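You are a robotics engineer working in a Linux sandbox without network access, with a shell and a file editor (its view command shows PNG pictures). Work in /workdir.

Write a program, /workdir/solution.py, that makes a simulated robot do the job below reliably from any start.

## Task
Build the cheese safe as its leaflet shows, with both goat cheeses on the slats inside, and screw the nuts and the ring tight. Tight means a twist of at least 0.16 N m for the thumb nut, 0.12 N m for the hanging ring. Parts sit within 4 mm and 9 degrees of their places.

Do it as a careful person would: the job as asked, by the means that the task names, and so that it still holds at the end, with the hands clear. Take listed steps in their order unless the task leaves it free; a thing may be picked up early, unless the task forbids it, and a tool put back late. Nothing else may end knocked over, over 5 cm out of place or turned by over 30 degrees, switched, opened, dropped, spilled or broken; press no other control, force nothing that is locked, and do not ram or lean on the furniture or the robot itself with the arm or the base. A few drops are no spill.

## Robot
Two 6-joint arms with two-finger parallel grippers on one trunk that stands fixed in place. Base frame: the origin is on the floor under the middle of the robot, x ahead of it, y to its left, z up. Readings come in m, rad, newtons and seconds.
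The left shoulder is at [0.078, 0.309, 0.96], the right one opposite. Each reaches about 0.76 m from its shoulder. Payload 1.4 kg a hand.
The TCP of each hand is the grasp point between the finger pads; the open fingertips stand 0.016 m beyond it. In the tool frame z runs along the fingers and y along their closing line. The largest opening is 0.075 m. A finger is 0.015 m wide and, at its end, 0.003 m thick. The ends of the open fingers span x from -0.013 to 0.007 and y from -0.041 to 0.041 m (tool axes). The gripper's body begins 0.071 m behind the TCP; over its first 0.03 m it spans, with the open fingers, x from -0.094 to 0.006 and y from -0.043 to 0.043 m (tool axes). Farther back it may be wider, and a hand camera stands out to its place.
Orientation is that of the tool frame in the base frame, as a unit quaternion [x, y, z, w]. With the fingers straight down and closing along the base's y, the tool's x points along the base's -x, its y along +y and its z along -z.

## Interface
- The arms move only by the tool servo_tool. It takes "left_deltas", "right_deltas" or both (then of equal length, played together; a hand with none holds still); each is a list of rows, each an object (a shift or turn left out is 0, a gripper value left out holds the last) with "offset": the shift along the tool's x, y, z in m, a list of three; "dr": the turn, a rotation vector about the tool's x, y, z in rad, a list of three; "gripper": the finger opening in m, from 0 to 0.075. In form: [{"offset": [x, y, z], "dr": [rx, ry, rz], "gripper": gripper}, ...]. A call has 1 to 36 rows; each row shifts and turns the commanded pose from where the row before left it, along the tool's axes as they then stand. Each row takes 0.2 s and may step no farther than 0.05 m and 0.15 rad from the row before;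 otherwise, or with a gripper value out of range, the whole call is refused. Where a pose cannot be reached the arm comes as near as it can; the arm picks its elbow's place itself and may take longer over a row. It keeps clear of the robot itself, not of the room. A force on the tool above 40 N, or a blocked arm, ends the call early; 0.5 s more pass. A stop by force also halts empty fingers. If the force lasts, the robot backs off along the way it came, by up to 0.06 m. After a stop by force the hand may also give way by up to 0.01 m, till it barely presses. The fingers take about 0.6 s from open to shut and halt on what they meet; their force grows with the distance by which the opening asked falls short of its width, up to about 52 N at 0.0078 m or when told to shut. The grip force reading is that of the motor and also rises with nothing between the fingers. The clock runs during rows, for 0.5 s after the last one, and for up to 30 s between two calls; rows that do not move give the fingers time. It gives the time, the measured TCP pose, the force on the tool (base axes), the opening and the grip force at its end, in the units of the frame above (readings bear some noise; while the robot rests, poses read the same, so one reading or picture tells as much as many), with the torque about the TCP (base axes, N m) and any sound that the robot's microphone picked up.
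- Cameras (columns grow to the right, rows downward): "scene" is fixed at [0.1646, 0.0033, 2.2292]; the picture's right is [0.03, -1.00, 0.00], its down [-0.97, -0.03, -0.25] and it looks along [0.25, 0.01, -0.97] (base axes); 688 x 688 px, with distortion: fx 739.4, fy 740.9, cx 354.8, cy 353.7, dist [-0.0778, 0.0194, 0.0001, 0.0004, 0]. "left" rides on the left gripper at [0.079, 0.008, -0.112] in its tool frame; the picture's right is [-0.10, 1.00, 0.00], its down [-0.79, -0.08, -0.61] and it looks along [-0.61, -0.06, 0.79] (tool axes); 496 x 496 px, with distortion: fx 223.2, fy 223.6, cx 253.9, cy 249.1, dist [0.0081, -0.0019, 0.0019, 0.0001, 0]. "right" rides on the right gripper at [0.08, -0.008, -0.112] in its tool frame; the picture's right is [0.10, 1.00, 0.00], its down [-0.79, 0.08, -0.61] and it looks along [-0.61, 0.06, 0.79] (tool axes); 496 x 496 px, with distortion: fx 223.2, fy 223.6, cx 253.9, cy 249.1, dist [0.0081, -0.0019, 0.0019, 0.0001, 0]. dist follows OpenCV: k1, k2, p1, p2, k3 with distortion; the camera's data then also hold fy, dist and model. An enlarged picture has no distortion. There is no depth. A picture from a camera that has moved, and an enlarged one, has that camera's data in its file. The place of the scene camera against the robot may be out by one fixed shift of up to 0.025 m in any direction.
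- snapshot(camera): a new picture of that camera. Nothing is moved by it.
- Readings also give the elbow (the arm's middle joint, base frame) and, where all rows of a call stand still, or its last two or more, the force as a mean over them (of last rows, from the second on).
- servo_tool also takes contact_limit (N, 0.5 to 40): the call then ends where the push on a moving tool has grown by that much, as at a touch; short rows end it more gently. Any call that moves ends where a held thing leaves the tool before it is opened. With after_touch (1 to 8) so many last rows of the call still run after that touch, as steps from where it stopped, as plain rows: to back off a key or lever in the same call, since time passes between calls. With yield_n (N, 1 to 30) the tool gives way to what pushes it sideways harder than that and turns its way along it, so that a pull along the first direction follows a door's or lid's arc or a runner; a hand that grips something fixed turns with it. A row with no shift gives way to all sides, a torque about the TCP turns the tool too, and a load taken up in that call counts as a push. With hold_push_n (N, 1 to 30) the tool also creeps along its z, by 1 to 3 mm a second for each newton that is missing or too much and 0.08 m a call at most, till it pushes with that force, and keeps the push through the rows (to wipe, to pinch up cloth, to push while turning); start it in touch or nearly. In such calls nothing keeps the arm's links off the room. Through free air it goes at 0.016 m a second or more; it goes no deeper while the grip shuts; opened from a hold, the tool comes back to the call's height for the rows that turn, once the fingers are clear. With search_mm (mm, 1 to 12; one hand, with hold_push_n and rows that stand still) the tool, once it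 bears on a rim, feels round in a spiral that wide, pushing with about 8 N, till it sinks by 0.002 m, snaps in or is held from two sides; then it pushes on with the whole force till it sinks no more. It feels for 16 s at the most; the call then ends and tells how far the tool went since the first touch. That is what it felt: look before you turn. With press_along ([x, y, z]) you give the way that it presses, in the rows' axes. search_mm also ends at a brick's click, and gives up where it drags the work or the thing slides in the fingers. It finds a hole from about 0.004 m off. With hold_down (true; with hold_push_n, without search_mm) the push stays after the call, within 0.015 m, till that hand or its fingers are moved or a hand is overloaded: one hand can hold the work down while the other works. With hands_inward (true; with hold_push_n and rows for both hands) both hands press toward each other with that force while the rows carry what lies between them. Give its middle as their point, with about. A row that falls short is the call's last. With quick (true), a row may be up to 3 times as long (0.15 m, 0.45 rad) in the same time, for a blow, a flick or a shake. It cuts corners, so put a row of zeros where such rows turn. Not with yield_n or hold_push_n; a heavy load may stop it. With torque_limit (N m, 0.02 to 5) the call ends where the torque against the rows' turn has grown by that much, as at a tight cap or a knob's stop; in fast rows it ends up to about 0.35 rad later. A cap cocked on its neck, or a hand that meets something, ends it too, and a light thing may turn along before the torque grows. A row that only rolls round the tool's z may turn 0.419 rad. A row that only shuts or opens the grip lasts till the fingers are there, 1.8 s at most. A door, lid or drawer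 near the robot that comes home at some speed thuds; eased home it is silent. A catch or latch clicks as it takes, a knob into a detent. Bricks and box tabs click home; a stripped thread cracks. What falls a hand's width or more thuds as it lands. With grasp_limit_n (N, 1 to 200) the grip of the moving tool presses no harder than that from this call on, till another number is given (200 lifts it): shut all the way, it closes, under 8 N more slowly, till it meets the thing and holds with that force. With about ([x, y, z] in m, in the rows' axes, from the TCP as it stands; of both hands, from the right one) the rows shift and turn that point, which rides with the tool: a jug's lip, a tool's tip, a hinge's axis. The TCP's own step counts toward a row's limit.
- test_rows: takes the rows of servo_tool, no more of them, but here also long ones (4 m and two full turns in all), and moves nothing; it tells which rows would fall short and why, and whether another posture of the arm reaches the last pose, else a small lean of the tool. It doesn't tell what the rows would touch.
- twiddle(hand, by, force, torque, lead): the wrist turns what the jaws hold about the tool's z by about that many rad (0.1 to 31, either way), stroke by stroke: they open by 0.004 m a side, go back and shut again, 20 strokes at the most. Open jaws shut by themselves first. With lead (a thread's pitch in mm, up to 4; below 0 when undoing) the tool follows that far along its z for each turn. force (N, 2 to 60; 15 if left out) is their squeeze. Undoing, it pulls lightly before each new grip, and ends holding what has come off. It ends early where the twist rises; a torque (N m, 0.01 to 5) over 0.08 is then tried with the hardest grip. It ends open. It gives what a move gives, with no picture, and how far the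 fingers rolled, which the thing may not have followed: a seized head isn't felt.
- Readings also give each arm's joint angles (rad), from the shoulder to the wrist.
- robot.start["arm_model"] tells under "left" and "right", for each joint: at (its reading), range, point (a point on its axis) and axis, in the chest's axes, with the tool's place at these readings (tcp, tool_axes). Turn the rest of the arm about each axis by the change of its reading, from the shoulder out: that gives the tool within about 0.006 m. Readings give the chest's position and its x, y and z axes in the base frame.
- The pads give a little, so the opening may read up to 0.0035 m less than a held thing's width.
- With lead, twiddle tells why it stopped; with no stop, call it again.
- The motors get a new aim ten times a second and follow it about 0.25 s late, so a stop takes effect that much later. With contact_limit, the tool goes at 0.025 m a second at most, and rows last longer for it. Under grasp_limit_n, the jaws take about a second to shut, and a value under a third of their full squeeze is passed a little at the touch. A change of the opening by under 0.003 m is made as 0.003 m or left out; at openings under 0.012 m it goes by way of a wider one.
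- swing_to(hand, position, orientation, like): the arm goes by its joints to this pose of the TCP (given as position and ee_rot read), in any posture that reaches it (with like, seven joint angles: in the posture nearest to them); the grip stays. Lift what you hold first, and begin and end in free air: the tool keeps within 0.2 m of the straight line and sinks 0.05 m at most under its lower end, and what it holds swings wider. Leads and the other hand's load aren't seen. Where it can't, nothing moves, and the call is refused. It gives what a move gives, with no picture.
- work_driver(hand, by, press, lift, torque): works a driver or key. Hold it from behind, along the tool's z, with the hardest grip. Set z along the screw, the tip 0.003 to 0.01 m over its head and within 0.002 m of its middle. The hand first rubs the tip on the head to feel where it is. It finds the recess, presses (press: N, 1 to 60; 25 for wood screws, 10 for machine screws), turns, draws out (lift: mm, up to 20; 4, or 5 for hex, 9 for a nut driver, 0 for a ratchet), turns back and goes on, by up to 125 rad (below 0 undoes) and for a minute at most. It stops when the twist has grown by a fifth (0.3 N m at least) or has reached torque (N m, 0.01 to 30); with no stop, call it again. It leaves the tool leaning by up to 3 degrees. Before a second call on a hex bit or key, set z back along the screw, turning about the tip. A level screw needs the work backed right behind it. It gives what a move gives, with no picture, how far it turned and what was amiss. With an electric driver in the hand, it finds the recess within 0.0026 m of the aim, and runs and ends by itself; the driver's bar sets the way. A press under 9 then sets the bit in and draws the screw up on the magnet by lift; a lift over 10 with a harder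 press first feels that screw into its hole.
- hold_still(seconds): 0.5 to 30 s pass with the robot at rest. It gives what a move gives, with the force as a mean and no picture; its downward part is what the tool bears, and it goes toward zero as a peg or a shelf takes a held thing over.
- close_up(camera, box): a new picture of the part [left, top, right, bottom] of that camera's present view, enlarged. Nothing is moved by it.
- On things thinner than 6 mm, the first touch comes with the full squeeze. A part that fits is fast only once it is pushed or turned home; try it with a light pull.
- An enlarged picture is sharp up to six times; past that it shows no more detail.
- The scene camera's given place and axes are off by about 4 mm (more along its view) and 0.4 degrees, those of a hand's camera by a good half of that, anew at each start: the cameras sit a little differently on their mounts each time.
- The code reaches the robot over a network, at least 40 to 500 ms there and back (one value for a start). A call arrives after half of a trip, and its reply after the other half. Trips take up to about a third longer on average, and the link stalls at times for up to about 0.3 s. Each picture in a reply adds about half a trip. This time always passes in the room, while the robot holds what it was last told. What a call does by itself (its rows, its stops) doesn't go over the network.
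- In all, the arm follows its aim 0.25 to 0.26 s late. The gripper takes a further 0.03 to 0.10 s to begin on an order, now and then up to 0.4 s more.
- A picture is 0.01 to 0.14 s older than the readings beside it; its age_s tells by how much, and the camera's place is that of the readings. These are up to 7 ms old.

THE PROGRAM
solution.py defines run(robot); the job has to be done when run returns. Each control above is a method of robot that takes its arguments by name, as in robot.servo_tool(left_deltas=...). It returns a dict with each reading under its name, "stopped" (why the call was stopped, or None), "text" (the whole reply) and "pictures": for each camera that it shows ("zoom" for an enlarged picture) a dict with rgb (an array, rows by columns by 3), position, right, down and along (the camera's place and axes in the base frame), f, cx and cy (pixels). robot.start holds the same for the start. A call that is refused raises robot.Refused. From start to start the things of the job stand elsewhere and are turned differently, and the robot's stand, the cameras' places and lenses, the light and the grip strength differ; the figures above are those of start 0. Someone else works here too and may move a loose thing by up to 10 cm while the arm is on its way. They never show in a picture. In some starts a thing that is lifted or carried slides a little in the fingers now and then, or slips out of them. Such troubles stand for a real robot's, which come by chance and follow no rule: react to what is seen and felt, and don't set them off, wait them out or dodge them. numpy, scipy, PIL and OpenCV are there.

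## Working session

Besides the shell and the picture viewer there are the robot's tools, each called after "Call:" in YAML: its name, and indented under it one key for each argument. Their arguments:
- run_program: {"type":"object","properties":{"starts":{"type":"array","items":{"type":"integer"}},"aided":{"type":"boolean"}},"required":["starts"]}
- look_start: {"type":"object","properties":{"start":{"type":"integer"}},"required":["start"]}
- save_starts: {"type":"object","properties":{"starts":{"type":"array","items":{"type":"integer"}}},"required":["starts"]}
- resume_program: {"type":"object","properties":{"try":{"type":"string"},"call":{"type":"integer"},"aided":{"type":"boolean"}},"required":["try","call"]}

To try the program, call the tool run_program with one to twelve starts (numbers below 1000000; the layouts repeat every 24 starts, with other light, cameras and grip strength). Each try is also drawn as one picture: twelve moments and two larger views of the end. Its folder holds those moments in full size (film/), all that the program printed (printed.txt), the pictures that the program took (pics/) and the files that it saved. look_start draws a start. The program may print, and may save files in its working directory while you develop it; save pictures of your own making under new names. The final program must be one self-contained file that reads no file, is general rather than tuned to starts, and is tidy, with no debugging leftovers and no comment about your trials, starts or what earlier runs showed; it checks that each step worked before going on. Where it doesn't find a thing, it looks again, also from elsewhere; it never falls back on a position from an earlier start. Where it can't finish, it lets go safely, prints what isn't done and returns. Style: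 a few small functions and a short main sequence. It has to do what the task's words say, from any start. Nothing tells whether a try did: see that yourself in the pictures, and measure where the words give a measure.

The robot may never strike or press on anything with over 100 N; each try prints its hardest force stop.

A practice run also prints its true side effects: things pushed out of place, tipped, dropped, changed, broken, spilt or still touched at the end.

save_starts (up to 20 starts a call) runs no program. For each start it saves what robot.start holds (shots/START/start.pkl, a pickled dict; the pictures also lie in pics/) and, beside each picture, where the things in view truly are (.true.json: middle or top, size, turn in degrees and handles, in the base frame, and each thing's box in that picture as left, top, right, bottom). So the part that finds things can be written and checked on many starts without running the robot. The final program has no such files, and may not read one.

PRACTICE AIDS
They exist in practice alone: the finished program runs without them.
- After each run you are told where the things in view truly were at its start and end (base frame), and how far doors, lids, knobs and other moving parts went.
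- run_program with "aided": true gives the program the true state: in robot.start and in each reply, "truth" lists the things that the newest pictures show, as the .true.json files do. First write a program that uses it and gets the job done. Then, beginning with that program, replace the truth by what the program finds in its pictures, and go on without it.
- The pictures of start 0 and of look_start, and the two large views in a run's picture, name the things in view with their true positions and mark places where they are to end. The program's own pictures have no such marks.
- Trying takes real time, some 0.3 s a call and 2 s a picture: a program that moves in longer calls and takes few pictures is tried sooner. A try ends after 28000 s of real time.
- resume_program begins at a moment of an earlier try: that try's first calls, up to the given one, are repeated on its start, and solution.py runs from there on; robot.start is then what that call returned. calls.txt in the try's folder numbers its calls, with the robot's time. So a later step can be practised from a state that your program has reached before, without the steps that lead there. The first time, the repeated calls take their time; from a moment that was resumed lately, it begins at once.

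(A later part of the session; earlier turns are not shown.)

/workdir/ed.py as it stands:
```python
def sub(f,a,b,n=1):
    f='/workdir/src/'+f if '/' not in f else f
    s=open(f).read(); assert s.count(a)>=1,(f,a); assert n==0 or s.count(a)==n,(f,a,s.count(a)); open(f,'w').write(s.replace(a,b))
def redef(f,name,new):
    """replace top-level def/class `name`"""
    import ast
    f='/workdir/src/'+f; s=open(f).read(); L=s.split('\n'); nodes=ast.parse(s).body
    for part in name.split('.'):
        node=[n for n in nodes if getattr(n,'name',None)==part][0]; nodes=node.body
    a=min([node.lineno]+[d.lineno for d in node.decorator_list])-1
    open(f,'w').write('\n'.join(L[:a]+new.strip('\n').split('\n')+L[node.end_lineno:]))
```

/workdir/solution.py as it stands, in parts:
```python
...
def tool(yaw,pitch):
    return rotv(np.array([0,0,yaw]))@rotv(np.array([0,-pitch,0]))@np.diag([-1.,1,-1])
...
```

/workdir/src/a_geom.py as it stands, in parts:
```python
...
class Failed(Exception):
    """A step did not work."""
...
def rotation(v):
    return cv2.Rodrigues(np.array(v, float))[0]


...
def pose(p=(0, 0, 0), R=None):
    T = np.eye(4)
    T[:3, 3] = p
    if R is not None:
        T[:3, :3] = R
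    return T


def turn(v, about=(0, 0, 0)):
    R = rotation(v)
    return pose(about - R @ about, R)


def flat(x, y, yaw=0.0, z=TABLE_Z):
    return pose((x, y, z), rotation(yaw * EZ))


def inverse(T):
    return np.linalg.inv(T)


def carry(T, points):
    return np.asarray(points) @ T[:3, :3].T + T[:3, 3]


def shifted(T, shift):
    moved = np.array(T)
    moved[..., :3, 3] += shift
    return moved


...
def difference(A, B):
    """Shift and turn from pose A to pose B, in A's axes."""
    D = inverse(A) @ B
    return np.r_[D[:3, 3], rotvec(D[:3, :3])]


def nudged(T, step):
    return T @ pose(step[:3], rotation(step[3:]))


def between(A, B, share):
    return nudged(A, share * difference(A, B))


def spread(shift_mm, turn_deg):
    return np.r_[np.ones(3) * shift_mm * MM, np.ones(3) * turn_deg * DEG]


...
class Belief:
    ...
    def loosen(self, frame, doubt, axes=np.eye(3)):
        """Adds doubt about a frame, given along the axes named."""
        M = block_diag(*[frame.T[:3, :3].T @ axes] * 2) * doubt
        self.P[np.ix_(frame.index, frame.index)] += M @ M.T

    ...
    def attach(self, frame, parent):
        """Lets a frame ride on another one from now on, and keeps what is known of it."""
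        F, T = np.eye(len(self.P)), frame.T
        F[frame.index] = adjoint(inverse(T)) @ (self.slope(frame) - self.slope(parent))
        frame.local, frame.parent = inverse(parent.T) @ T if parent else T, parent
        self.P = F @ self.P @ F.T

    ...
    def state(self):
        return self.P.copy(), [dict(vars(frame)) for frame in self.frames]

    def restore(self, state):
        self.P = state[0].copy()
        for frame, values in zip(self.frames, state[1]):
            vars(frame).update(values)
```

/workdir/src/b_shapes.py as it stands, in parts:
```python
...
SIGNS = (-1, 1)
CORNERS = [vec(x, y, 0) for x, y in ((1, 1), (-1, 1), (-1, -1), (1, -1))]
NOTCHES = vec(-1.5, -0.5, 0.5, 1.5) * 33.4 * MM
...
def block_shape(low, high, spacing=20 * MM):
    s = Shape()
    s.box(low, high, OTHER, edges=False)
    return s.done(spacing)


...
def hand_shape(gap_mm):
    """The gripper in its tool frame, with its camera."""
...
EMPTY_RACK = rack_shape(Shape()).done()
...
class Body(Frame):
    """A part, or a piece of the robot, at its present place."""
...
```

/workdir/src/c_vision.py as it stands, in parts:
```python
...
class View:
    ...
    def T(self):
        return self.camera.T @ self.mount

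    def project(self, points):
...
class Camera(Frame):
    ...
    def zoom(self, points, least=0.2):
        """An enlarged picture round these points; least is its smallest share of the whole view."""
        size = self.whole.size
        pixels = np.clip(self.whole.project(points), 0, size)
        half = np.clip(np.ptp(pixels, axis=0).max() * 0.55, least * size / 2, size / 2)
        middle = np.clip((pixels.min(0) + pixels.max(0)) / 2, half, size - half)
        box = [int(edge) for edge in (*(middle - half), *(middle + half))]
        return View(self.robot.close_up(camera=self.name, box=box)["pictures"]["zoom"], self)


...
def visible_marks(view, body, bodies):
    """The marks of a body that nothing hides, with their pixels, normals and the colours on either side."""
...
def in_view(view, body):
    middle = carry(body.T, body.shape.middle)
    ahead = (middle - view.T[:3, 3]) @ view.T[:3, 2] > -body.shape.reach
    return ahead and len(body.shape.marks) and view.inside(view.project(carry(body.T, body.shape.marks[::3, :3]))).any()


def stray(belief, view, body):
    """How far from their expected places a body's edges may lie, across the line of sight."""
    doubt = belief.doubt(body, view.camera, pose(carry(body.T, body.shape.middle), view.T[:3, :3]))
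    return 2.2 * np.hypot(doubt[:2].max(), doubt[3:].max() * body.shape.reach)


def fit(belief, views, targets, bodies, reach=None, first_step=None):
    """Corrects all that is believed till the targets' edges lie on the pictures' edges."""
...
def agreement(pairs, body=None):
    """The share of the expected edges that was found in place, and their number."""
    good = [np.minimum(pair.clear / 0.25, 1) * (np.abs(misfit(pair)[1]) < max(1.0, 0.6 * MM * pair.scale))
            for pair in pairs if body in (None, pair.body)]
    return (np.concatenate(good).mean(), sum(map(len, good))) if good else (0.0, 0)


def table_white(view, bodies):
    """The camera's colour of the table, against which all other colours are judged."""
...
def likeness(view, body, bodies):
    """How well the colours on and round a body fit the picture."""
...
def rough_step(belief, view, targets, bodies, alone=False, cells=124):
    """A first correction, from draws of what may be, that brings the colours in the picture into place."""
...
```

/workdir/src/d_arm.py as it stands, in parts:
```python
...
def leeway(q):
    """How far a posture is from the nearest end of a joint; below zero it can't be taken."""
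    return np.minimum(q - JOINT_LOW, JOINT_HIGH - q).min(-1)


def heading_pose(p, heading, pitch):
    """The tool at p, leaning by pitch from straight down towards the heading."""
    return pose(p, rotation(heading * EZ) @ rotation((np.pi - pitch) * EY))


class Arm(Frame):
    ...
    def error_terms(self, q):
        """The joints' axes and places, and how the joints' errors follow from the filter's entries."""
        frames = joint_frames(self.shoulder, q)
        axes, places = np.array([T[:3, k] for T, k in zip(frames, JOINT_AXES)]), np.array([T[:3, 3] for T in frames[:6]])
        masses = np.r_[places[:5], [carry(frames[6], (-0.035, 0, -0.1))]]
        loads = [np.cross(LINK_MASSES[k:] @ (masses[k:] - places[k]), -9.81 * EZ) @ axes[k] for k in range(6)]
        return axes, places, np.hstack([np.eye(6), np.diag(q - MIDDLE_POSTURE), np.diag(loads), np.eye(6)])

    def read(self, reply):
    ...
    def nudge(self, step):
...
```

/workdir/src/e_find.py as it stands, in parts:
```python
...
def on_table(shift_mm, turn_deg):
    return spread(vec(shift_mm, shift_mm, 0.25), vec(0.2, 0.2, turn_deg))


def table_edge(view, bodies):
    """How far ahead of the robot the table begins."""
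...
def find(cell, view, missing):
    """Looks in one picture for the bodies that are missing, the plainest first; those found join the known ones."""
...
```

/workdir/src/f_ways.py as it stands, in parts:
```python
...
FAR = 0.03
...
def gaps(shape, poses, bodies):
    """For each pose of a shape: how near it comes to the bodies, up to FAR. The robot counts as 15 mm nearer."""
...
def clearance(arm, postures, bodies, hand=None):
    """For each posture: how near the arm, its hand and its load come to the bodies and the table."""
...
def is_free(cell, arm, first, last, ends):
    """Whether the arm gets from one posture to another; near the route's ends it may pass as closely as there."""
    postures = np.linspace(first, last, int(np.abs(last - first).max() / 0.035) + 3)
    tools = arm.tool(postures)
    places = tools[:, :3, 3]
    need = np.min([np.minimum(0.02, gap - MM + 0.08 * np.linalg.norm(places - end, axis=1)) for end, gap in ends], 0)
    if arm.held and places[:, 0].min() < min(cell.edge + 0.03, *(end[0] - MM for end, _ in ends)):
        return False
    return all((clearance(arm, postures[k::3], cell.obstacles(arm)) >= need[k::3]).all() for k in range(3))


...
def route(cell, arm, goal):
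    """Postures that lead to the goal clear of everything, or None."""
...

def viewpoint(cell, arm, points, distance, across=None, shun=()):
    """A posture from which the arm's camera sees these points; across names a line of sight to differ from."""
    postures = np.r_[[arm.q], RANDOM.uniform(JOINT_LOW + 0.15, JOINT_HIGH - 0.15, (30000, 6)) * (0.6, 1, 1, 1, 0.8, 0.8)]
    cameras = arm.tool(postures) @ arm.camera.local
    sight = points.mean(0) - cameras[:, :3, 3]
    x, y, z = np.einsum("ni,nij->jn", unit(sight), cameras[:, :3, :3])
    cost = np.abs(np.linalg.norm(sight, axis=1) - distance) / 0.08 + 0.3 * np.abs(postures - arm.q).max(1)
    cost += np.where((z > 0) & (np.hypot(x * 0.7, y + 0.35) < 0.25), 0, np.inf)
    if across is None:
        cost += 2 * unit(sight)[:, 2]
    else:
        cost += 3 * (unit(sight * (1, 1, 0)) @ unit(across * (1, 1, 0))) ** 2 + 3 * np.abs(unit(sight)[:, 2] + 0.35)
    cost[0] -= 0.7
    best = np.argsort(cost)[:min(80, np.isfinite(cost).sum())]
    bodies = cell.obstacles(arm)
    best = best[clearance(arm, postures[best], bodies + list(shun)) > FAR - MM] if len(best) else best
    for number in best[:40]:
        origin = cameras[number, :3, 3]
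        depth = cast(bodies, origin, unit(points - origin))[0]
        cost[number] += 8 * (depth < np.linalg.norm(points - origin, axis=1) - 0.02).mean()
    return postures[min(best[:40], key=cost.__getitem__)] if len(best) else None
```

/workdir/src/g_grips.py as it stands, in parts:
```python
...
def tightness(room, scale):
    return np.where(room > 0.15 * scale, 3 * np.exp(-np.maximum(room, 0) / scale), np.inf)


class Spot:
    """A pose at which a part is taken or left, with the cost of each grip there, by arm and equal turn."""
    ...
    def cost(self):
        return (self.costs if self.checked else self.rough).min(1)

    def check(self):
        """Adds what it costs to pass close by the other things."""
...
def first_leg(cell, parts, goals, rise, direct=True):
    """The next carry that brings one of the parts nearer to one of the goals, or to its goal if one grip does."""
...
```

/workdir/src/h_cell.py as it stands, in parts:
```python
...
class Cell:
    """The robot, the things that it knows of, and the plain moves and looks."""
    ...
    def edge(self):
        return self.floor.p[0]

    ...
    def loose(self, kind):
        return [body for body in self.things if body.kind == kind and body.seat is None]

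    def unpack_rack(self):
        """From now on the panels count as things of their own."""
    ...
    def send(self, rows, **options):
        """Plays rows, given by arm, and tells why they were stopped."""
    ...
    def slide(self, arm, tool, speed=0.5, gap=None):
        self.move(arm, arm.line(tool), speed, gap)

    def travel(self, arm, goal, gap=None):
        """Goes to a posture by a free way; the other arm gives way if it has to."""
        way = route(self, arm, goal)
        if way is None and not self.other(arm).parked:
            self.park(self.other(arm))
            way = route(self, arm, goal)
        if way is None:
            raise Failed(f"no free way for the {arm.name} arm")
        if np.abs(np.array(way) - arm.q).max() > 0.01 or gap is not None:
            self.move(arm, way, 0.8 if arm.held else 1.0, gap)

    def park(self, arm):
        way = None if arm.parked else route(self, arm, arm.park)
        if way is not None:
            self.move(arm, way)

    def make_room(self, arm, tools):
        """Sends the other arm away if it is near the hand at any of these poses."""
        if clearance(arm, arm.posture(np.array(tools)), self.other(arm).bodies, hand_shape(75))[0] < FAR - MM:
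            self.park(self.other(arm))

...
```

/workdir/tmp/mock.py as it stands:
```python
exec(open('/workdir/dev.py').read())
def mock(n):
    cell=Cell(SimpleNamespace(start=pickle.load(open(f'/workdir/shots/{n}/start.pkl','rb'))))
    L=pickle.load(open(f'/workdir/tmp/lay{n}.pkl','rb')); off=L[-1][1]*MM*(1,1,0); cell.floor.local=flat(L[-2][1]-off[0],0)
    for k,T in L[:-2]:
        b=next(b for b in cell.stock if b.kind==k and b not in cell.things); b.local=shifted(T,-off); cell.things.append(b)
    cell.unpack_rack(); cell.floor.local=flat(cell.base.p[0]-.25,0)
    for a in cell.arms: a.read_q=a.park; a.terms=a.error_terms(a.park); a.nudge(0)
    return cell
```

```bash
cd /workdir
cat > tmp/t3.py <<'E'
exec(open('tmp/mock.py').read())
SEATS=dict(slat=[pose((0,y,26.3*MM)) for y in NOTCHES],cheese=[pose(vec(0,s*33.4,38.3)*MM) for s in SIGNS],
 post=[pose((c*78.1+20*EZ)*MM,rotation((k+2)*np.pi/2*EZ)) for k,c in enumerate(CORNERS)],
 panel=[turn(k*np.pi/2*EZ)@pose(vec(0,78.1,20)*MM) for k in range(4)],roof=[pose(120*MM*EZ)],nut=[pose((c*78.1+132*EZ)*MM) for c in CORNERS],ring=[pose(149*MM*EZ)])
RISE=dict(slat=.03,cheese=.03,post=.135,panel=.112,roof=.04,nut=.025,ring=.025)
TRACE=[]
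for n in (0,3):
  for y in (0.0,-0.1,-0.2):
    for yaw in (0,-20,20,45):
        c=mock(n); 
        if y-0.1<c.loose('rack')[0].p[1]+.1-.05: continue
        c.base.local=flat(c.edge+.105,y,yaw*DEG); panels=c.loose('panel'); parts={k:c.loose(k)[0] for k in SEATS}
        c.things=[b for b in c.things if b.kind in('base','rack','leaflet','panel')]; o=''
        for k,seats in SEATS.items():
            o+=' '+k[:2]
            for S in sorted(seats,key=lambda S:-(c.base.T@S)[0,3]):
                s=Spot(c,parts[k],c.base.T@S,RISE[k]); s.check(); m=s.cost.min()
                if k=='panel':
                    src=[Spot(c,p,p.T,.11) for p in panels]; [x.check() for x in src]; v=[(x.cost+s.cost).min() for x in src]; m=min(v); c.things.remove(panels.pop(int(np.argmin(v))))
                o+=' %.1f'%m; c.things.append(Body(k,c.base.T@S))
        print(n,'%.3f'%c.base.p[0],y,yaw,o,flush=True)
E
export OMP_NUM_THREADS=1 OPENBLAS_NUM_THREADS=1; python3 tmp/t3.py
```

```text
0 0.477 0.0 0  sl 0.5 0.4 0.4 0.5 ch 0.4 0.4 po 0.6 0.6 0.1 0.1 pa 1.8 0.4 0.4 0.5 ro 0.1 nu 1.4 1.4 1.0 1.0 ri 0.2
0 0.477 0.0 -20  sl 0.5 0.4 0.4 0.5 ch 0.4 0.4 po 2.6 0.2 0.1 0.1 pa 0.4 2.3 0.4 0.5 ro 0.1 nu 1.5 1.2 1.1 1.0 ri 0.1
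0 0.477 0.0 20  sl 0.5 0.4 0.4 0.5 ch 0.4 0.4 po 2.6 0.2 0.1 0.1 pa inf 0.4 0.4 0.7 ro 0.1 nu 1.5 1.2 1.1 1.0 ri 0.1
0 0.477 0.0 45  sl 0.5 0.5 0.4 0.5 ch 0.4 0.4 po inf 0.1 0.1 0.1 pa 0.4 inf 0.4 1.9 ro 0.1 nu 1.5 1.1 1.1 1.1 ri 0.1
0 0.477 -0.1 0  sl 0.5 0.4 0.4 0.5 ch 0.4 0.4 po 0.5 0.2 0.1 0.1 pa 1.2 0.4 0.4 0.5 ro 0.0 nu 1.4 1.2 1.1 0.9 ri 0.1
0 0.477 -0.1 -20  sl 0.5 0.4 0.4 0.5 ch 0.4 0.4 po inf 0.2 0.1 0.1 pa 0.4 0.4 0.5 0.9 ro 0.0 nu 1.4 1.1 1.1 0.9 ri 0.1
0 0.477 -0.1 20  sl 0.5 0.4 0.4 0.5 ch 0.4 0.4 po 0.8 0.2 0.1 0.1 pa inf 0.4 0.4 2.2 ro 0.0 nu 1.4 1.4 0.9 1.0 ri 0.1
0 0.477 -0.1 45  sl 0.5 0.4 0.4 0.5 ch 0.4 0.4 po 2.4 0.1 0.1 0.1 pa 0.4 inf 0.4 0.6 ro 0.0 nu 1.4 1.1 1.1 0.9 ri 0.1
3 0.425 0.0 0  sl 0.5 0.4 0.4 0.5 ch 0.4 0.4 po 0.2 0.2 0.1 0.1 pa 0.4 0.3 0.3 0.3 ro 0.0 nu 1.2 1.2 0.9 0.9 ri 0.1
3 0.425 0.0 -20  sl 0.5 0.4 0.4 0.5 ch 0.4 0.4 po 0.3 0.2 0.1 0.1 pa 0.2 1.0 0.2 0.3 ro 0.0 nu 1.3 1.1 0.9 0.9 ri 0.1
3 0.425 0.0 20  sl 0.5 0.4 0.4 0.5 ch 0.4 0.4 po 0.3 0.2 0.1 0.1 pa inf 0.2 0.2 0.3 ro 0.0 nu 1.3 1.1 0.9 0.9 ri 0.1
3 0.425 0.0 45  sl 0.5 0.4 0.4 0.5 ch 0.4 0.4 po 1.5 0.1 0.1 0.1 pa 0.2 inf 0.2 1.8 ro 0.0 nu 1.4 1.0 1.0 0.9 ri 0.1
3 0.425 -0.1 0  sl 0.5 0.4 0.4 0.5 ch 0.4 0.4 po 0.3 0.1 0.1 0.1 pa 0.5 0.2 0.3 0.3 ro 0.0 nu 1.3 1.1 1.0 0.8 ri 0.1
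3 0.425 -0.1 -20  sl 0.5 0.4 0.4 0.5 ch 0.4 0.4 po 1.4 0.1 0.1 0.1 pa 0.2 0.3 0.3 0.3 ro 0.0 nu 1.3 1.1 1.1 0.8 ri 0.1
3 0.425 -0.1 20  sl 0.5 0.4 0.4 0.5 ch 0.4 0.4 po 0.1 0.2 0.1 0.1 pa inf 0.3 0.2 0.7 ro 0.0 nu 1.1 1.2 0.8 0.9 ri 0.1
3 0.425 -0.1 45  sl 0.5 0.4 0.4 0.5 ch 0.4 0.4 po 0.2 0.1 0.1 0.1 pa 0.2 2.5 0.3 0.4 ro 0.0 nu 1.2 1.1 0.9 0.8 ri 0.1
3 0.425 -0.2 0  sl 0.5 0.4 0.4 0.5 ch 0.4 0.4 po 0.1 0.1 0.1 0.1 pa 1.7 0.3 0.4 0.7 ro 0.0 nu 1.1 1.1 0.8 0.8 ri 0.1
3 0.425 -0.2 -20  sl 0.5 0.4 0.4 0.5 ch 0.4 0.4 po 0.2 0.1 0.1 0.1 pa 0.3 0.3 0.6 1.1 ro 0.0 nu 1.2 1.0 0.9 0.8 ri 0.1
3 0.425 -0.2 20  sl 0.5 0.4 0.4 0.5 ch 0.4 0.4 po 0.1 0.1 0.1 0.1 pa inf 0.3 0.3 1.1 ro 0.0 nu 1.1 1.1 0.8 0.8 ri 0.1
3 0.425 -0.2 45  sl 0.5 0.4 0.4 0.5 ch 0.4 0.4 po 0.2 0.1 0.1 0.1 pa 0.3 0.4 0.4 0.6 ro 0.0 nu 1.2 1.0 0.9 0.8 ri 0.1
```

```bash
cd /workdir; cat > src/i_survey.py <<'E'
# ---------------------------------------------------------------- taking stock

TABLE_CORNERS = np.array([(x, y, TABLE_Z) for x in (0.15, 1.0) for y in (-0.7, 0.65)])


def missing(cell):
    return [body for body in cell.stock if body not in cell.things]


def look_round(cell, arm, spot):
    """A wide look at a spot of the table with a hand's camera: it tells the arm's errors and shows hidden parts."""
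    posture = viewpoint(cell, arm, spot + 0.08 * np.array(CORNERS) + 0.1 * EZ, 0.3, lowest=0.22)
    if posture is None:
        return
    cell.travel(arm, posture)
    view, bodies = arm.camera.zoom(spot, 1.0), cell.bodies()
    if arm.camera.white is None:
        arm.camera.white = table_white(view, bodies)
    subjects = [body for body in cell.things if in_view(view, body) and body.kind != "leaflet"]
    if subjects and cell.settle([view], subjects, together=True) and missing(cell):
        find(cell, view, missing(cell))


def first_survey(cell):
    for arm in cell.arms:
        cell.park(arm)
    view = cell.scene.zoom(TABLE_CORNERS)
    cell.scene.white = table_white(view, cell.bodies())
    cell.floor.local = flat(table_edge(view, cell.bodies()), 0)
    find(cell, view, missing(cell))
    if cell.base not in cell.things:
        raise Failed("the base was not found")
    for arm in cell.arms:
        for ahead, aside in ((0.0, 0.1), (-0.1, 0.35), (-0.05, -0.05)):
            look_round(cell, arm, vec(cell.base.p[0] + ahead, aside * arm.side, TABLE_Z))
        cell.park(arm)
    cell.floor.local = flat(table_edge(view, cell.bodies()), 0)
    cell.unpack_rack()


E
cat > src/j_carry.py <<'E'
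# ---------------------------------------------------------------- taking, carrying and fitting parts

SEATS = dict(
    slat=[pose((0, y, 26.3 * MM)) for y in NOTCHES],
    cheese=[pose(vec(0, side * 33.4, 38.3) * MM) for side in SIGNS],
    post=[pose((corner * 78.1 + 20 * EZ) * MM, rotation((k + 2) * np.pi / 2 * EZ)) for k, corner in enumerate(CORNERS)],
    panel=[turn(k * np.pi / 2 * EZ) @ pose(vec(0, 78.1, 20) * MM) for k in range(4)],
    roof=[pose(120 * MM * EZ)],
    nut=[pose((corner * 78.1 + 132 * EZ) * MM) for corner in CORNERS],
    ring=[pose(149 * MM * EZ)])
# How far over its seat a part first meets what guides it, and how well it has to be lined up there.
ENTRY = dict(slat=0.004, cheese=0.0, post=0.12, panel=0.1, roof=0.02, nut=0.008, ring=0.008)
LEEWAY = dict(slat=spread((2, 0.6, 2), (3, 1.5, 0.6)), cheese=spread(1.5, 3), post=spread((0.6, 0.6, 2), (0.6, 0.6, 1.5)),
              panel=spread((0.7, 0.4, 2), (0.8, 0.5, 0.35)), roof=spread((0.6, 0.6, 2), (0.7, 0.7, 0.3)),
              nut=spread((0.6, 0.6, 1.5), (1.5, 1.5, 30)), ring=spread((0.6, 0.6, 1.5), (1.5, 1.5, 10)))
SQUEEZE = dict(cheese=4)


def line_up(cell, arm, wanted, look, leeway, tries=3):
    """Looks and corrects till the tool, or the part that it holds, is at the pose wanted."""
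    for _ in range(tries):
        look()
        mover = arm.held or arm
        error = difference(mover.T, wanted())
        trace("line up", error / spread(1, 1))
        if (np.abs(error) < leeway).all():
            return True
        cell.slide(arm, wanted() @ inverse(mover.T) @ arm.T)
    return False


def shut(cell, arm, width, force):
    cell.send({arm: [dict(gripper=0.0), {}]}, grasp_limit_n=force)
    return width - 5 * MM < arm.gap < width + 3 * MM


def take(cell, leg):
    arm, part = leg.arm, leg.part
    hover = max(HOVER, carry(part.T, part.shape.corners)[:, 2].max() + 0.025 - (part.T @ leg.hold)[2, 3])
    cell.make_room(arm, [part.T @ leg.hold])
    cell.travel(arm, arm.posture(shifted(part.T @ leg.hold, hover * EZ)), min(leg.width + 15 * MM, 0.075))
    look = functools.partial(cell.expect, [arm.camera], [part])
    line_up(cell, arm, lambda: shifted(part.T @ leg.hold, hover * EZ), look, spread((3, 2.5, 4), 4))
    cell.slide(arm, part.T @ leg.hold)
    line_up(cell, arm, lambda: part.T @ leg.hold, look, spread(1.5, 2), 2)
    off = difference(part.T @ leg.hold, arm.T) * (1, 0, 1, 0, 1, 0)
    if not shut(cell, arm, leg.width, SQUEEZE.get(part.kind, 200)):
        raise Failed(f"the fingers missed the {part.kind}")
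    cell.belief.put(part, arm.T @ inverse(nudged(leg.hold, off)), arm, spread((2, 0.4, 2), (0.7, 1.5, 0.7)), arm.T[:3, :3])
    arm.held, arm.width = part, leg.width
    cell.slide(arm, shifted(arm.T, HOVER * EZ))


def let_go(cell, arm):
    """Opens the fingers a little and draws them up and away."""
    part, arm.held = arm.held, None
    cell.belief.attach(part, None)
    cell.send({arm: [dict(gripper=min(arm.gap + 12 * MM, 0.075))]})
    hover = max(0.03, carry(part.T, part.shape.corners)[:, 2].max() + 0.03 - arm.p[2])
    cell.slide(arm, shifted(arm.T, hover * EZ))


def set_down(cell, arm, target):
    part = arm.held
    cell.make_room(arm, [target @ inverse(part.local)])
    cell.travel(arm, arm.posture(shifted(target, 0.03 * EZ) @ inverse(part.local)))
    cell.jostle(part)
    cell.expect([arm.camera, cell.scene], [part])
    cell.slide(arm, shifted(target, -1.5 * MM * EZ) @ inverse(part.local), 0.3)
    let_go(cell, arm)
    cell.belief.put(part, part.T, None, spread((2, 2, 1), (1, 1, 3)))
    cell.expect([arm.camera], [part])


def watch(cell, arm, target):
    """Brings the other hand's camera to a side view of a seat. Gives the cameras to look with, and the points to frame."""
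    part, other = arm.held, cell.other(arm)
    points = np.r_[carry(part.T, part.shape.corners), carry(shifted(target, ENTRY[part.kind] / 2 * EZ), part.shape.corners)]
    below = Body("robot", target @ inverse(part.local), shape=arm.hand.shape)
    posture = viewpoint(cell, other, points[::max(len(points) // 40, 1)], 0.27, part.p - arm.camera.p, [below])
    if posture is None:
        return [arm.camera, cell.scene]
    cell.travel(other, posture)
    return [arm.camera, other.camera]


def offer(cell, arm, seat):
    """Carries the held part over its seat. Gives its pose at a height over the seat, and a way to look at it."""
    part, entry = arm.held, ENTRY[arm.held.kind]

    def over(rise):
        return shifted(cell.base.T @ seat, rise * EZ)

    def look():
        cell.expect(cameras, [part, cell.base], np.r_[carry(part.T, part.shape.corners), carry(over(entry - 0.04), part.shape.corners)])

    cell.make_room(arm, [over(rise) @ inverse(part.local) for rise in (0, entry)])
    cell.travel(arm, arm.posture(over(entry + 0.015) @ inverse(part.local)))
    cell.jostle(part)
    cameras = watch(cell, arm, over(0)) if entry > 0.005 else [arm.camera, cell.scene]
    line_up(cell, arm, lambda: over(entry + 0.015), look, spread(3, 3), 2)
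    return over, look


def insert(cell, arm, seat):
    """Lowers the held part into its seat; where it catches on a rim, it is lifted and lined up again."""
    part, entry = arm.held, ENTRY[arm.held.kind]
    over, look = offer(cell, arm, seat)
    for attempt in range(6):
        aside = pose(RANDOM.normal(size=3) * (0.7 * MM, 0.7 * MM, 0) * (attempt > 1))
        cell.slide(arm, over(entry + 0.004) @ inverse(part.local))
        line_up(cell, arm, lambda: over(entry + 0.004) @ aside, look, LEEWAY[part.kind], 5)
        for rise in sorted({max(entry - 0.01, 0), entry // 0.07 * 0.025, 0}, reverse=True):
            cell.slide(arm, shifted(over(rise), -2 * MM * (rise == 0) * EZ) @ inverse(part.local), 0.25)
            cell.jostle(part, cell.base)
            look()
            trace("lowered", part.kind, rise, difference(over(rise), part.T) / spread(1, 1), arm.force)
            if part.p[2] - over(rise)[2, 3] > (4 * MM if rise else 2.5 * MM):
                break
        else:
            return
    raise Failed(f"the {part.kind} does not go in")


def note_seated(cell, part, seat, number):
    """Checks that a part stayed in its seat; from now on it rides with the base."""
    cell.belief.put(part, cell.base.T @ seat, cell.base, spread((1.5, 1.5, 0.7), (0.7, 0.7, 2)))
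    part.seat = number


def open_seats(cell, kind):
    """The free seats of a kind that come next: the far ones first."""
    taken = [body.seat for body in cell.things if body.kind == kind]
    ahead = {k: (cell.base.T @ seat)[0, 3] for k, seat in enumerate(SEATS[kind]) if k not in taken}
    return [k for k in ahead if ahead[k] > max(ahead.values()) - 0.04]


def advance(cell, kind):
    """One carry that brings a part of this kind to its seat, or to a better place to take it from."""
    numbers = open_seats(cell, kind)
    leg = first_leg(cell, cell.loose(kind), [cell.base.T @ SEATS[kind][k] for k in numbers], ENTRY[kind] + 0.015)
    if leg is None:
        raise Failed(f"no way to take a {kind}")
    seat = inverse(cell.base.T) @ leg.target
    take(cell, leg)
    if leg.goal is None:
        return set_down(cell, leg.arm, leg.target)
    insert(cell, leg.arm, seat)
    let_go(cell, leg.arm)
    note_seated(cell, leg.part, seat, numbers[leg.goal])
    cell.expect([leg.arm.camera], [leg.part, cell.base], carry(leg.part.T, leg.part.shape.corners * 1.3))
    trace("seated", kind, difference(seat, leg.part.local) / spread(1, 1))


E
cat > src/k_base.py <<'E'
# ---------------------------------------------------------------- bringing the base within reach

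def work_place(cell):
    """The arms reach over the safe only when it stands near the table's edge."""
    return flat(min(max(cell.edge + 0.112, 0.41), cell.base.p[0]), cell.base.p[1])


def in_the_way(cell, goal):
    poses = np.array([between(cell.base.T, goal, share) for share in np.linspace(0, 1, 12)])
    return [body for kind in PINCHES if kind != "panel" for body in cell.loose(kind) if gaps(cell.base.shape, poses[1:], [body]).min() < 0.008]


def put_aside(cell, parts, base):
    """Moves one of these parts to a free place from which it can later be fitted."""
    for part in parts:
        leg = first_leg(cell, [part], [base @ seat for seat in SEATS[part.kind]], ENTRY[part.kind] + 0.015, direct=False)
        if leg:
            take(cell, leg)
            return set_down(cell, leg.arm, leg.target)
    raise Failed(f"no way to take the {parts[0].kind}")


def rod_holds(cell, goal):
    """For each arm, a hold on the near rod on its side that lasts all the way to the goal."""
    choices = []
    for arm in cell.arms:
        rod = max(CORNERS, key=lambda corner: cell.base.T[:3, :3] @ corner @ (-1, arm.side, 0)) * 78.1 * MM + 0.112 * EZ
        tools = np.array([heading_pose(carry(cell.base.T, rod), -arm.side * heading * DEG, pitch * DEG) @ pose(-6 * MM * EZ)
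                          for heading in range(25, 80, 8) for pitch in range(0, 60, 6)])
        holds = inverse(cell.base.T) @ tools
        ways = arm.posture(np.array([shifted(tools, HOVER * EZ), tools, goal @ holds]))
        cost = tightness(leeway(ways).min(0), 0.15) + 0.5 * (1 + tools[:, 2, 2])
        for postures in ways[1:]:
            cost += tightness(clearance(arm, postures, [body for body in cell.things if body is not cell.base] + [cell.chest], hand_shape(25)), 6 * MM)
        if not np.isfinite(cost.min()):
            raise Failed("no way to take hold of the base")
        choices.append(holds[cost.argmin()])
    return choices


def drag_base(cell, goal):
    """Slides the base along the table by its two near rods."""
    base, holds = cell.base, dict(zip(cell.arms, rod_holds(cell, goal)))
    for arm, hold in holds.items():
        look = functools.partial(cell.expect, [arm.camera], [base])
        cell.travel(arm, arm.posture(shifted(base.T @ hold, HOVER * EZ)), 0.025)
        line_up(cell, arm, lambda: shifted(base.T @ hold, HOVER * EZ), look, spread(3, 4))
        cell.slide(arm, base.T @ hold)
        line_up(cell, arm, lambda: base.T @ hold, look, spread(1.2, 3), 2)
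    cell.send({arm: [dict(gripper=0.0), {}] for arm in holds}, grasp_limit_n=200)
    if min(arm.gap for arm in holds) < 2 * MM:
        raise Failed("the fingers missed a rod")
    start, count = base.T, int(np.abs(difference(base.T, goal) / spread(12, 3)).max()) + 1
    ways = {arm: [between(start, goal, k / count) @ inverse(start) @ arm.T for k in range(1, count + 1)] for arm in holds}
    stopped = cell.send({arm: arm.rows(arm.posture(np.array(way))) for arm, way in ways.items()})
    cell.belief.put(base, cell.arms[0].T @ inverse(holds[cell.arms[0]]) if stopped else goal, None, on_table(5, 2))
    cell.send({arm: [dict(gripper=0.022)] for arm in holds})
    cell.expect([arm.camera for arm in holds] + [cell.scene], [base])
    for arm in holds:
        cell.slide(arm, shifted(arm.T, 0.05 * EZ))


def bring_base(cell):
    goal = work_place(cell)
    cell.kept_free = [Body("room", shifted(goal, 0.1 * EX), shape=KEPT_FREE)]
    if np.abs(difference(cell.base.T, goal) / spread(25, 10)).max() > 1:
        while parts := in_the_way(cell, goal):
            put_aside(cell, parts, goal)
        drag_base(cell, goal)


E
cat > src/z_main.py <<'E'
# ---------------------------------------------------------------- the job

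def run(robot):
    cell = Cell(robot)
    first_survey(cell)
    bring_base(cell)
E
python3 - <<'E'
from ed import *
sub('b_shapes.py',"FLOOR = ","KEPT_FREE = block_shape((-230, -140, 0), (230, 140, 1), 8 * MM)\nFLOOR = ")
sub('f_ways.py',"across=None, shun=()):","across=None, shun=(), lowest=0.0):")
sub('f_ways.py',"np.where((z > 0) & (np.hypot(x * 0.7, y + 0.35) < 0.25), 0, np.inf)","np.where((z > 0) & (np.hypot(x * 0.7, y + 0.35) < 0.25) & (tools[:, 2, 3] > TABLE_Z + lowest), 0, np.inf)")
sub('f_ways.py',"    cameras = arm.tool(postures) @ arm.camera.local\n","    tools = arm.tool(postures)\n    cameras = tools @ arm.camera.local\n")
sub('c_vision.py',"pixels = np.clip(self.whole.project(points), 0, size)","pixels = np.clip(self.whole.project(np.reshape(points, (-1, 3))), 0, size)")
sub('h_cell.py',"        way = route(self, arm, goal)\n        if way is None and","        arm.hand.shape = arm.hand.shape if gap is None else hand_shape(round(gap / MM))\n        way = route(self, arm, goal)\n        if way is None and")
sub('h_cell.py',"hand_shape(75))[0] < FAR - MM","hand_shape(75)).min() < FAR - MM")
redef('h_cell.py','Cell.look','''
    def jostle(self, *bodies):
        """Allows for what carrying or touching may have done to these bodies."""
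        for body in bodies:
            self.belief.loosen(body, on_table(1.5, 0.5) * (1, 1, 0, 0, 0, 1) if body is self.base else spread(1.2, 1.2))

    def settle(self, views, subjects, together=False):
        """Corrects what is believed by these pictures, and tells whether the subjects were where they were expected."""
        belief, bodies, before = self.belief, self.bodies(), self.belief.state()
        for widen in (False, True):
            step = np.zeros(len(belief.P))
            for body in subjects[:1] if widen and not together else ():
                belief.loosen(body, on_table(8, 3) if body is self.base else spread(5, 6))
            for group in [subjects] if together else [[body] for body in subjects]:
                if stray(belief, views[0], group[0]) > 10 * MM:
                    rough = rough_step(belief, views[0], group, bodies)
                    belief.nudge(rough)
                    step += rough
            belief.nudge(-step)
            pairs = fit(belief, views, [body for body in self.things if body.kind != "leaflet"], bodies, first_step=step)
            scores = [agreement(pairs, body)[0] + max(likeness(view, body, bodies) for view in views) for body in subjects]
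            trace("look", self, views, subjects, scores, widen)
            if (np.median if together else min)(scores) > 0.9:
                return True
            belief.restore(before)
        return False

    def expect(self, cameras, subjects, points=None):
        """Takes a close picture of the subjects with each camera; they have to be about where they are believed to be."""
        points = np.vstack([carry(body.T, body.shape.corners) for body in subjects]) if points is None else points
        if not self.settle([camera.zoom(points, 0.17 if camera is self.scene else 0.45) for camera in cameras], subjects):
            raise Failed(f"the {subjects[0].kind} is not where it should be")
''')
E
cat > devhead.py <<'E'
import pickle, time, os, sys, traceback
np.set_printoptions(precision=1, suppress=True, linewidth=170)
class Counted:
    def __init__(s, robot, n=0): s.r, s.n, s.t, s.truth = robot, n, 0, None; s.start, s.Refused = robot.start, robot.Refused
    def __getattr__(s, name):
        def call(**k):
            r = getattr(s.r, name)(**k); s.n += 1; s.t = r.get('time_s', s.t); s.last = r
            if r.get('truth'): s.truth = r['truth']
            return r
        return call
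DEV = SimpleNamespace(robot=None, t0=time.time(), log=None, cell=None)
def dev_overlay(view, bodies, allb):
    im = np.ascontiguousarray(view.rgb).copy()
    for b in bodies:
        if not len(b.shape.marks) or not in_view(view, b): continue
        n, pix, nor, s = visible_marks(view, b, allb)
        for u, nn in zip(pix, nor):
            t = np.array([nn[1], -nn[0]]) * 1.5
            cv2.line(im, tuple(int(v * 16) for v in u - t), tuple(int(v * 16) for v in u + t), (0, 255, 0), 1, cv2.LINE_AA, 4)
    return im
def dump_state(cell):
    fr = cell.belief.frames; num = lambda f: None if f is None else fr.index(f)
    return dict(P=cell.belief.P.copy(), edge=cell.edge, things=[num(b) for b in cell.things], kept=[b.T for b in cell.kept_free],
        frames=[dict(local=f.local, parent=num(f.parent), kind=getattr(f, 'kind', None), held=num(getattr(f, 'held', None)), nominal=getattr(f, 'nominal', None),
                     **{k: getattr(f, k) for k in ('seat', 'white', 'errors', 'read_q', 'reading', 'gap', 'width', 'force', 'tight') if hasattr(f, k)}) for f in fr])
def load_state(cell, st):
    B = cell.belief
    while len(B.frames) < len(st['frames']):
        cell.stock.append(B.add(Body('panel', np.eye(4)), spread(1, 1)))
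        for b in cell.stock:
            if b.kind == 'rack': b.shape = EMPTY_RACK
    fr = B.frames; get = lambda k: None if k is None else fr[k]
    B.P = st['P'].copy(); cell.floor.local = flat(st['edge'], 0); cell.things = [fr[k] for k in st['things']]
    cell.kept_free = [Body('room', T, shape=KEPT_FREE) for T in st['kept']]
    for f, d in zip(fr, st['frames']):
        vars(f).update({k: v for k, v in d.items() if k not in ('parent', 'held', 'kind', 'nominal')}); f.parent = get(d['parent'])
        if isinstance(f, Camera): f.nominal = d['nominal']; f.whole.mount = np.eye(4)
        if isinstance(f, Arm):
            f.held = get(d['held']); f.terms = f.error_terms(f.read_q); f.hand.shape = hand_shape(round(f.gap / MM)); f.nudge(0)
def trace(tag, *a):
    if DEV.robot is None: return
    n = DEV.robot.n
    if DEV.log is None: DEV.log = open('log.txt', 'w'); os.makedirs('dbg', exist_ok=True)
    def fmt(x): return '%.3g' % x if isinstance(x, (float, np.floating)) else str(x)
    if tag == 'sent':
        rows, r = a
        a = [f"{arm.name[0]}{len(o)} F{np.round(arm.force).astype(int)} g{arm.gap*1e3:.1f}" for arm, o in rows.items()] + [r['stopped'] or '']
        extra = [l for l in r['text'].split('\n') if 'sound' in l.lower() or 'hear' in l.lower() or 'micro' in l.lower()]
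        a += extra
        pickle.dump(dump_state(DEV.cell), open(f'dbg/state{n}.pkl', 'wb')) if False else None
    if tag == 'before':
        pickle.dump((dump_state(a[0]), [v.camera.name for v in a[1]], [a[0].belief.frames.index(b) for b in a[2]]), open(f'dbg/pre{n}.pkl', 'wb')); return
    if tag == 'look':
        cell, views, subjects, scores, widen = a; allb = cell.bodies()
        ims = [cv2.resize(dev_overlay(v, cell.things, allb), (496, 496), interpolation=cv2.INTER_AREA) for v in views]
        cv2.imwrite(f'dbg/{n:04d}{"w" if widen else ""}.jpg', np.hstack(ims)[..., ::-1])
        a = ['+'.join(v.camera.name[0] for v in views)] + ['%s %.2f' % (b.kind, s) for b, s in zip(subjects, scores)][:8] + ['W'] * widen
    if tag == 'step':
        pickle.dump(dump_state(a[0]), open(f'dbg/step{n}.pkl', 'wb')); a = a[1:]
    line = '%d t%.0f r%.0f %s %s' % (n, DEV.robot.t, time.time() - DEV.t0, tag, ' '.join(map(fmt, a)))
    DEV.log.write(line + '\n'); DEV.log.flush()
    if tag in ('trouble', 'end'): print(line[:200])
E
cat > build.sh <<'E'
#!/bin/bash
# build.sh devmain.py  -> development solution.py
cd /workdir; cat src/[a-y]_*.py devhead.py "$@" > solution.py; python3 -m py_compile solution.py && echo built
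E
chmod +x build.sh; python3 - <<'E'
from ed import *
sub('h_cell.py',"        for widen in (False, True):\n            step","        trace(\"before\", self, views, subjects)\n        for widen in (False, True):\n            step")
E
cat > m1.py <<'E'
def run(robot):
    DEV.robot = robot = Counted(robot); cell = DEV.cell = Cell(robot)
    try:
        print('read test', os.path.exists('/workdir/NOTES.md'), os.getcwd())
        first_survey(cell); trace('step', cell, 'surveyed', [b.kind for b in missing(cell)])
        for a in cell.arms: trace('errors', a.name, a.errors / DEG, difference(a.camera.nominal, a.camera.local) / spread(1, 1))
        bring_base(cell); trace('step', cell, 'base', cell.base.p * 1e3)
        for kind in ('slat', 'cheese', 'post', 'panel', 'roof'):
            while open_seats(cell, kind):
                advance(cell, kind); trace('step', cell, kind)
    except Exception as e:
        trace('trouble', repr(e)); DEV.log.write(traceback.format_exc()); DEV.log.flush()
    trace('end')
E
./build.sh m1.py
```

```text
built
```

Call:
run_program:
  starts: [2,4,8]

```text
start 2: the program ran to its end; ended at 275 s after 175 calls; force stops 0; side effects: wj slat3 is still touched; picture: runs/011_start2/film.png
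truly, at the start (base frame, m): grooved post middle [0.45, -0.285, 0.79], turned 41.0 degrees; gauze panel middle [0.67, -0.195, 0.793], turned 0.0 degrees; oak slat middle [0.447, 0.432, 0.746], turned -121.0 degrees; grooved post middle [0.474, -0.059, 0.79], turned 144.0 degrees; gauze panel middle [0.67, -0.245, 0.793], turned 0.0 degrees; oak slat middle [0.456, 0.32, 0.746], turned 3.0 degrees; grooved post middle [0.4, -0.257, 0.79], turned -8.0 degrees; gauze panel middle [0.67, -0.295, 0.793], turned 0.0 degrees; oak slat middle [0.603, 0.169, 0.746], turned 86.0 degrees; grooved post middle [0.434, -0.352, 0.79], turned -10.0 degrees; gauze panel middle [0.67, -0.345, 0.793], turned 0.0 degrees; oak slat middle [0.424, 0.288, 0.746], turned -1.0 degrees; small goat cheese middle [0.47, 0.175, 0.757], turned -6.0 degrees; small goat cheese middle [0.459, 0.097, 0.757], turned 80.0 degrees; cheese safe roof middle [0.662, 0.32, 0.758], turned -179.0 degrees; thumb nut middle [0.515, -0.161, 0.747], turned 16.0 degrees
truly, at the end (base frame, m): grooved post middle [0.45, -0.285, 0.79], turned 41.0 degrees; gauze panel middle [0.67, -0.195, 0.793], turned 0.0 degrees; oak slat middle [0.482, 0.018, 0.772], turned -90.0 degrees; grooved post middle [0.414, -0.46, 0.79], turned 29.0 degrees; gauze panel middle [0.67, -0.245, 0.793], turned 0.0 degrees; oak slat middle [0.482, -0.016, 0.774], turned -90.0 degrees; grooved post middle [0.4, -0.257, 0.79], turned -8.0 degrees; gauze panel middle [0.67, -0.295, 0.793], turned 0.0 degrees; oak slat middle [0.603, 0.169, 0.746], turned 86.0 degrees; grooved post middle [0.434, -0.352, 0.79], turned -10.0 degrees; gauze panel middle [0.67, -0.345, 0.793], turned 0.0 degrees; oak slat middle [0.422, 0.288, 0.784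], turned -1.0 degrees; small goat cheese middle [0.47, 0.175, 0.757], turned -6.0 degrees; small goat cheese middle [0.427, 0.533, 0.757], turned 143.0 degrees; cheese safe roof middle [0.662, 0.32, 0.758], turned -179.0 degrees; thumb nut middle [0.515, -0.161, 0.747], turned 16.0 degrees
read test True /workdir/runs/011_start2
175 t275 r269 trouble Failed('no free way for the left arm')
175 t275 r269 end

start 4: the program ran to its end; ended at 145 s after 88 calls; force stops 0; side effects: none; picture: runs/011_start4/film.png
truly, at the start (base frame, m): grooved post middle [0.35, -0.21, 0.79], turned 177.0 degrees; gauze panel middle [0.62, -0.245, 0.793], turned 0.0 degrees; oak slat middle [0.448, 0.459, 0.746], turned 152.0 degrees; grooved post middle [0.501, -0.271, 0.79], turned 92.0 degrees; gauze panel middle [0.62, -0.295, 0.793], turned 0.0 degrees; oak slat middle [0.574, 0.42, 0.746], turned 156.0 degrees; grooved post middle [0.624, -0.528, 0.79], turned -23.0 degrees; gauze panel middle [0.62, -0.345, 0.793], turned 0.0 degrees; oak slat middle [0.345, 0.281, 0.746], turned -175.0 degrees; grooved post middle [0.435, -0.215, 0.79], turned 12.0 degrees; gauze panel middle [0.62, -0.395, 0.793], turned 0.0 degrees; oak slat middle [0.484, 0.288, 0.746], turned 166.0 degrees; small goat cheese middle [0.395, 0.102, 0.757], turned -108.0 degrees; small goat cheese middle [0.4, 0.008, 0.757], turned 104.0 degrees; cheese safe roof middle [0.638, 0.175, 0.758], turned -89.0 degrees; thumb nut middle [0.404, 0.19, 0.747], turned 17.0 degrees
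truly, at the end (base frame, m): grooved post middle [0.35, -0.21, 0.79], turned 177.0 degrees; gauze panel middle [0.62, -0.245, 0.793], turned 0.0 degrees; oak slat middle [0.448, 0.459, 0.746], turned 152.0 degrees; grooved post middle [0.501, -0.271, 0.79], turned 92.0 degrees; gauze panel middle [0.62, -0.295, 0.793], turned 0.0 degrees; oak slat middle [0.574, 0.42, 0.746], turned 156.0 degrees; grooved post middle [0.624, -0.528, 0.79], turned -23.0 degrees; gauze panel middle [0.62, -0.345, 0.793], turned 0.0 degrees; oak slat middle [0.345, 0.281, 0.746], turned -175.0 degrees; grooved post middle [0.435, -0.215, 0.79], turned 12.0 degrees; gauze panel middle [0.62, -0.395, 0.793], turned 0.0 degrees; oak slat middle [0.484, 0.288, 0.746], turned 166.0 degrees; small goat cheese middle [0.395, 0.102, 0.757], turned -108.0 degrees; small goat cheese middle [0.367, -0.475, 0.757], turned 18.0 degrees; cheese safe roof middle [0.638, 0.175, 0.758], turned -89.0 degrees; thumb nut middle [0.404, 0.19, 0.747], turned 17.0 degrees
read test True /workdir/runs/011_start4
88 t145 r157 trouble Failed('the nut is not where it should be')
88 t145 r157 end

start 8: the program ran to its end; ended at 170 s after 120 calls; force stops 0; side effects: wj slat2 is still touched; picture: runs/011_start8/film.png
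truly, at the start (base frame, m): grooved post middle [0.624, -0.188, 0.79], turned 175.0 degrees; gauze panel middle [0.62, -0.245, 0.793], turned 0.0 degrees; oak slat middle [0.357, 0.279, 0.746], turned 11.0 degrees; grooved post middle [0.5, -0.492, 0.79], turned 69.0 degrees; gauze panel middle [0.62, -0.295, 0.793], turned 0.0 degrees; oak slat middle [0.439, 0.467, 0.746], turned 97.0 degrees; grooved post middle [0.398, -0.162, 0.79], turned -144.0 degrees; gauze panel middle [0.62, -0.345, 0.793], turned 0.0 degrees; oak slat middle [0.502, 0.333, 0.746], turned -84.0 degrees; grooved post middle [0.387, -0.232, 0.79], turned 153.0 degrees; gauze panel middle [0.62, -0.395, 0.793], turned 0.0 degrees; oak slat middle [0.461, 0.392, 0.746], turned -111.0 degrees; small goat cheese middle [0.432, 0.229, 0.757], turned -156.0 degrees; small goat cheese middle [0.405, 0.028, 0.757], turned -111.0 degrees; cheese safe roof middle [0.592, 0.2, 0.758], turned -85.0 degrees; thumb nut middle [0.351, 0.184, 0.747], turned 164.0 degrees
truly, at the end (base frame, m): grooved post middle [0.624, -0.188, 0.79], turned 175.0 degrees; gauze panel middle [0.62, -0.245, 0.793], turned 0.0 degrees; oak slat middle [0.357, 0.279, 0.746], turned 11.0 degrees; grooved post middle [0.5, -0.492, 0.79], turned 69.0 degrees; gauze panel middle [0.62, -0.295, 0.793], turned 0.0 degrees; oak slat middle [0.429, -0.047, 0.772], turned 88.0 degrees; grooved post middle [0.364, -0.49, 0.79], turned 119.0 degrees; gauze panel middle [0.62, -0.345, 0.793], turned 0.0 degrees; oak slat middle [0.501, 0.333, 0.783], turned -84.0 degrees; grooved post middle [0.387, -0.232, 0.79], turned 153.0 degrees; gauze panel middle [0.62, -0.395, 0.793], turned 0.0 degrees; oak slat middle [0.461,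 0.392, 0.746], turned -111.0 degrees; small goat cheese middle [0.432, 0.229, 0.757], turned -156.0 degrees; small goat cheese middle [0.359, -0.37, 0.757], turned 39.0 degrees; cheese safe roof middle [0.592, 0.2, 0.758], turned -85.0 degrees; thumb nut middle [0.351, 0.184, 0.747], turned 164.0 degrees
read test True /workdir/runs/011_start8
120 t170 r181 trouble Failed('no free way for the left arm')
120 t170 r181 end
```

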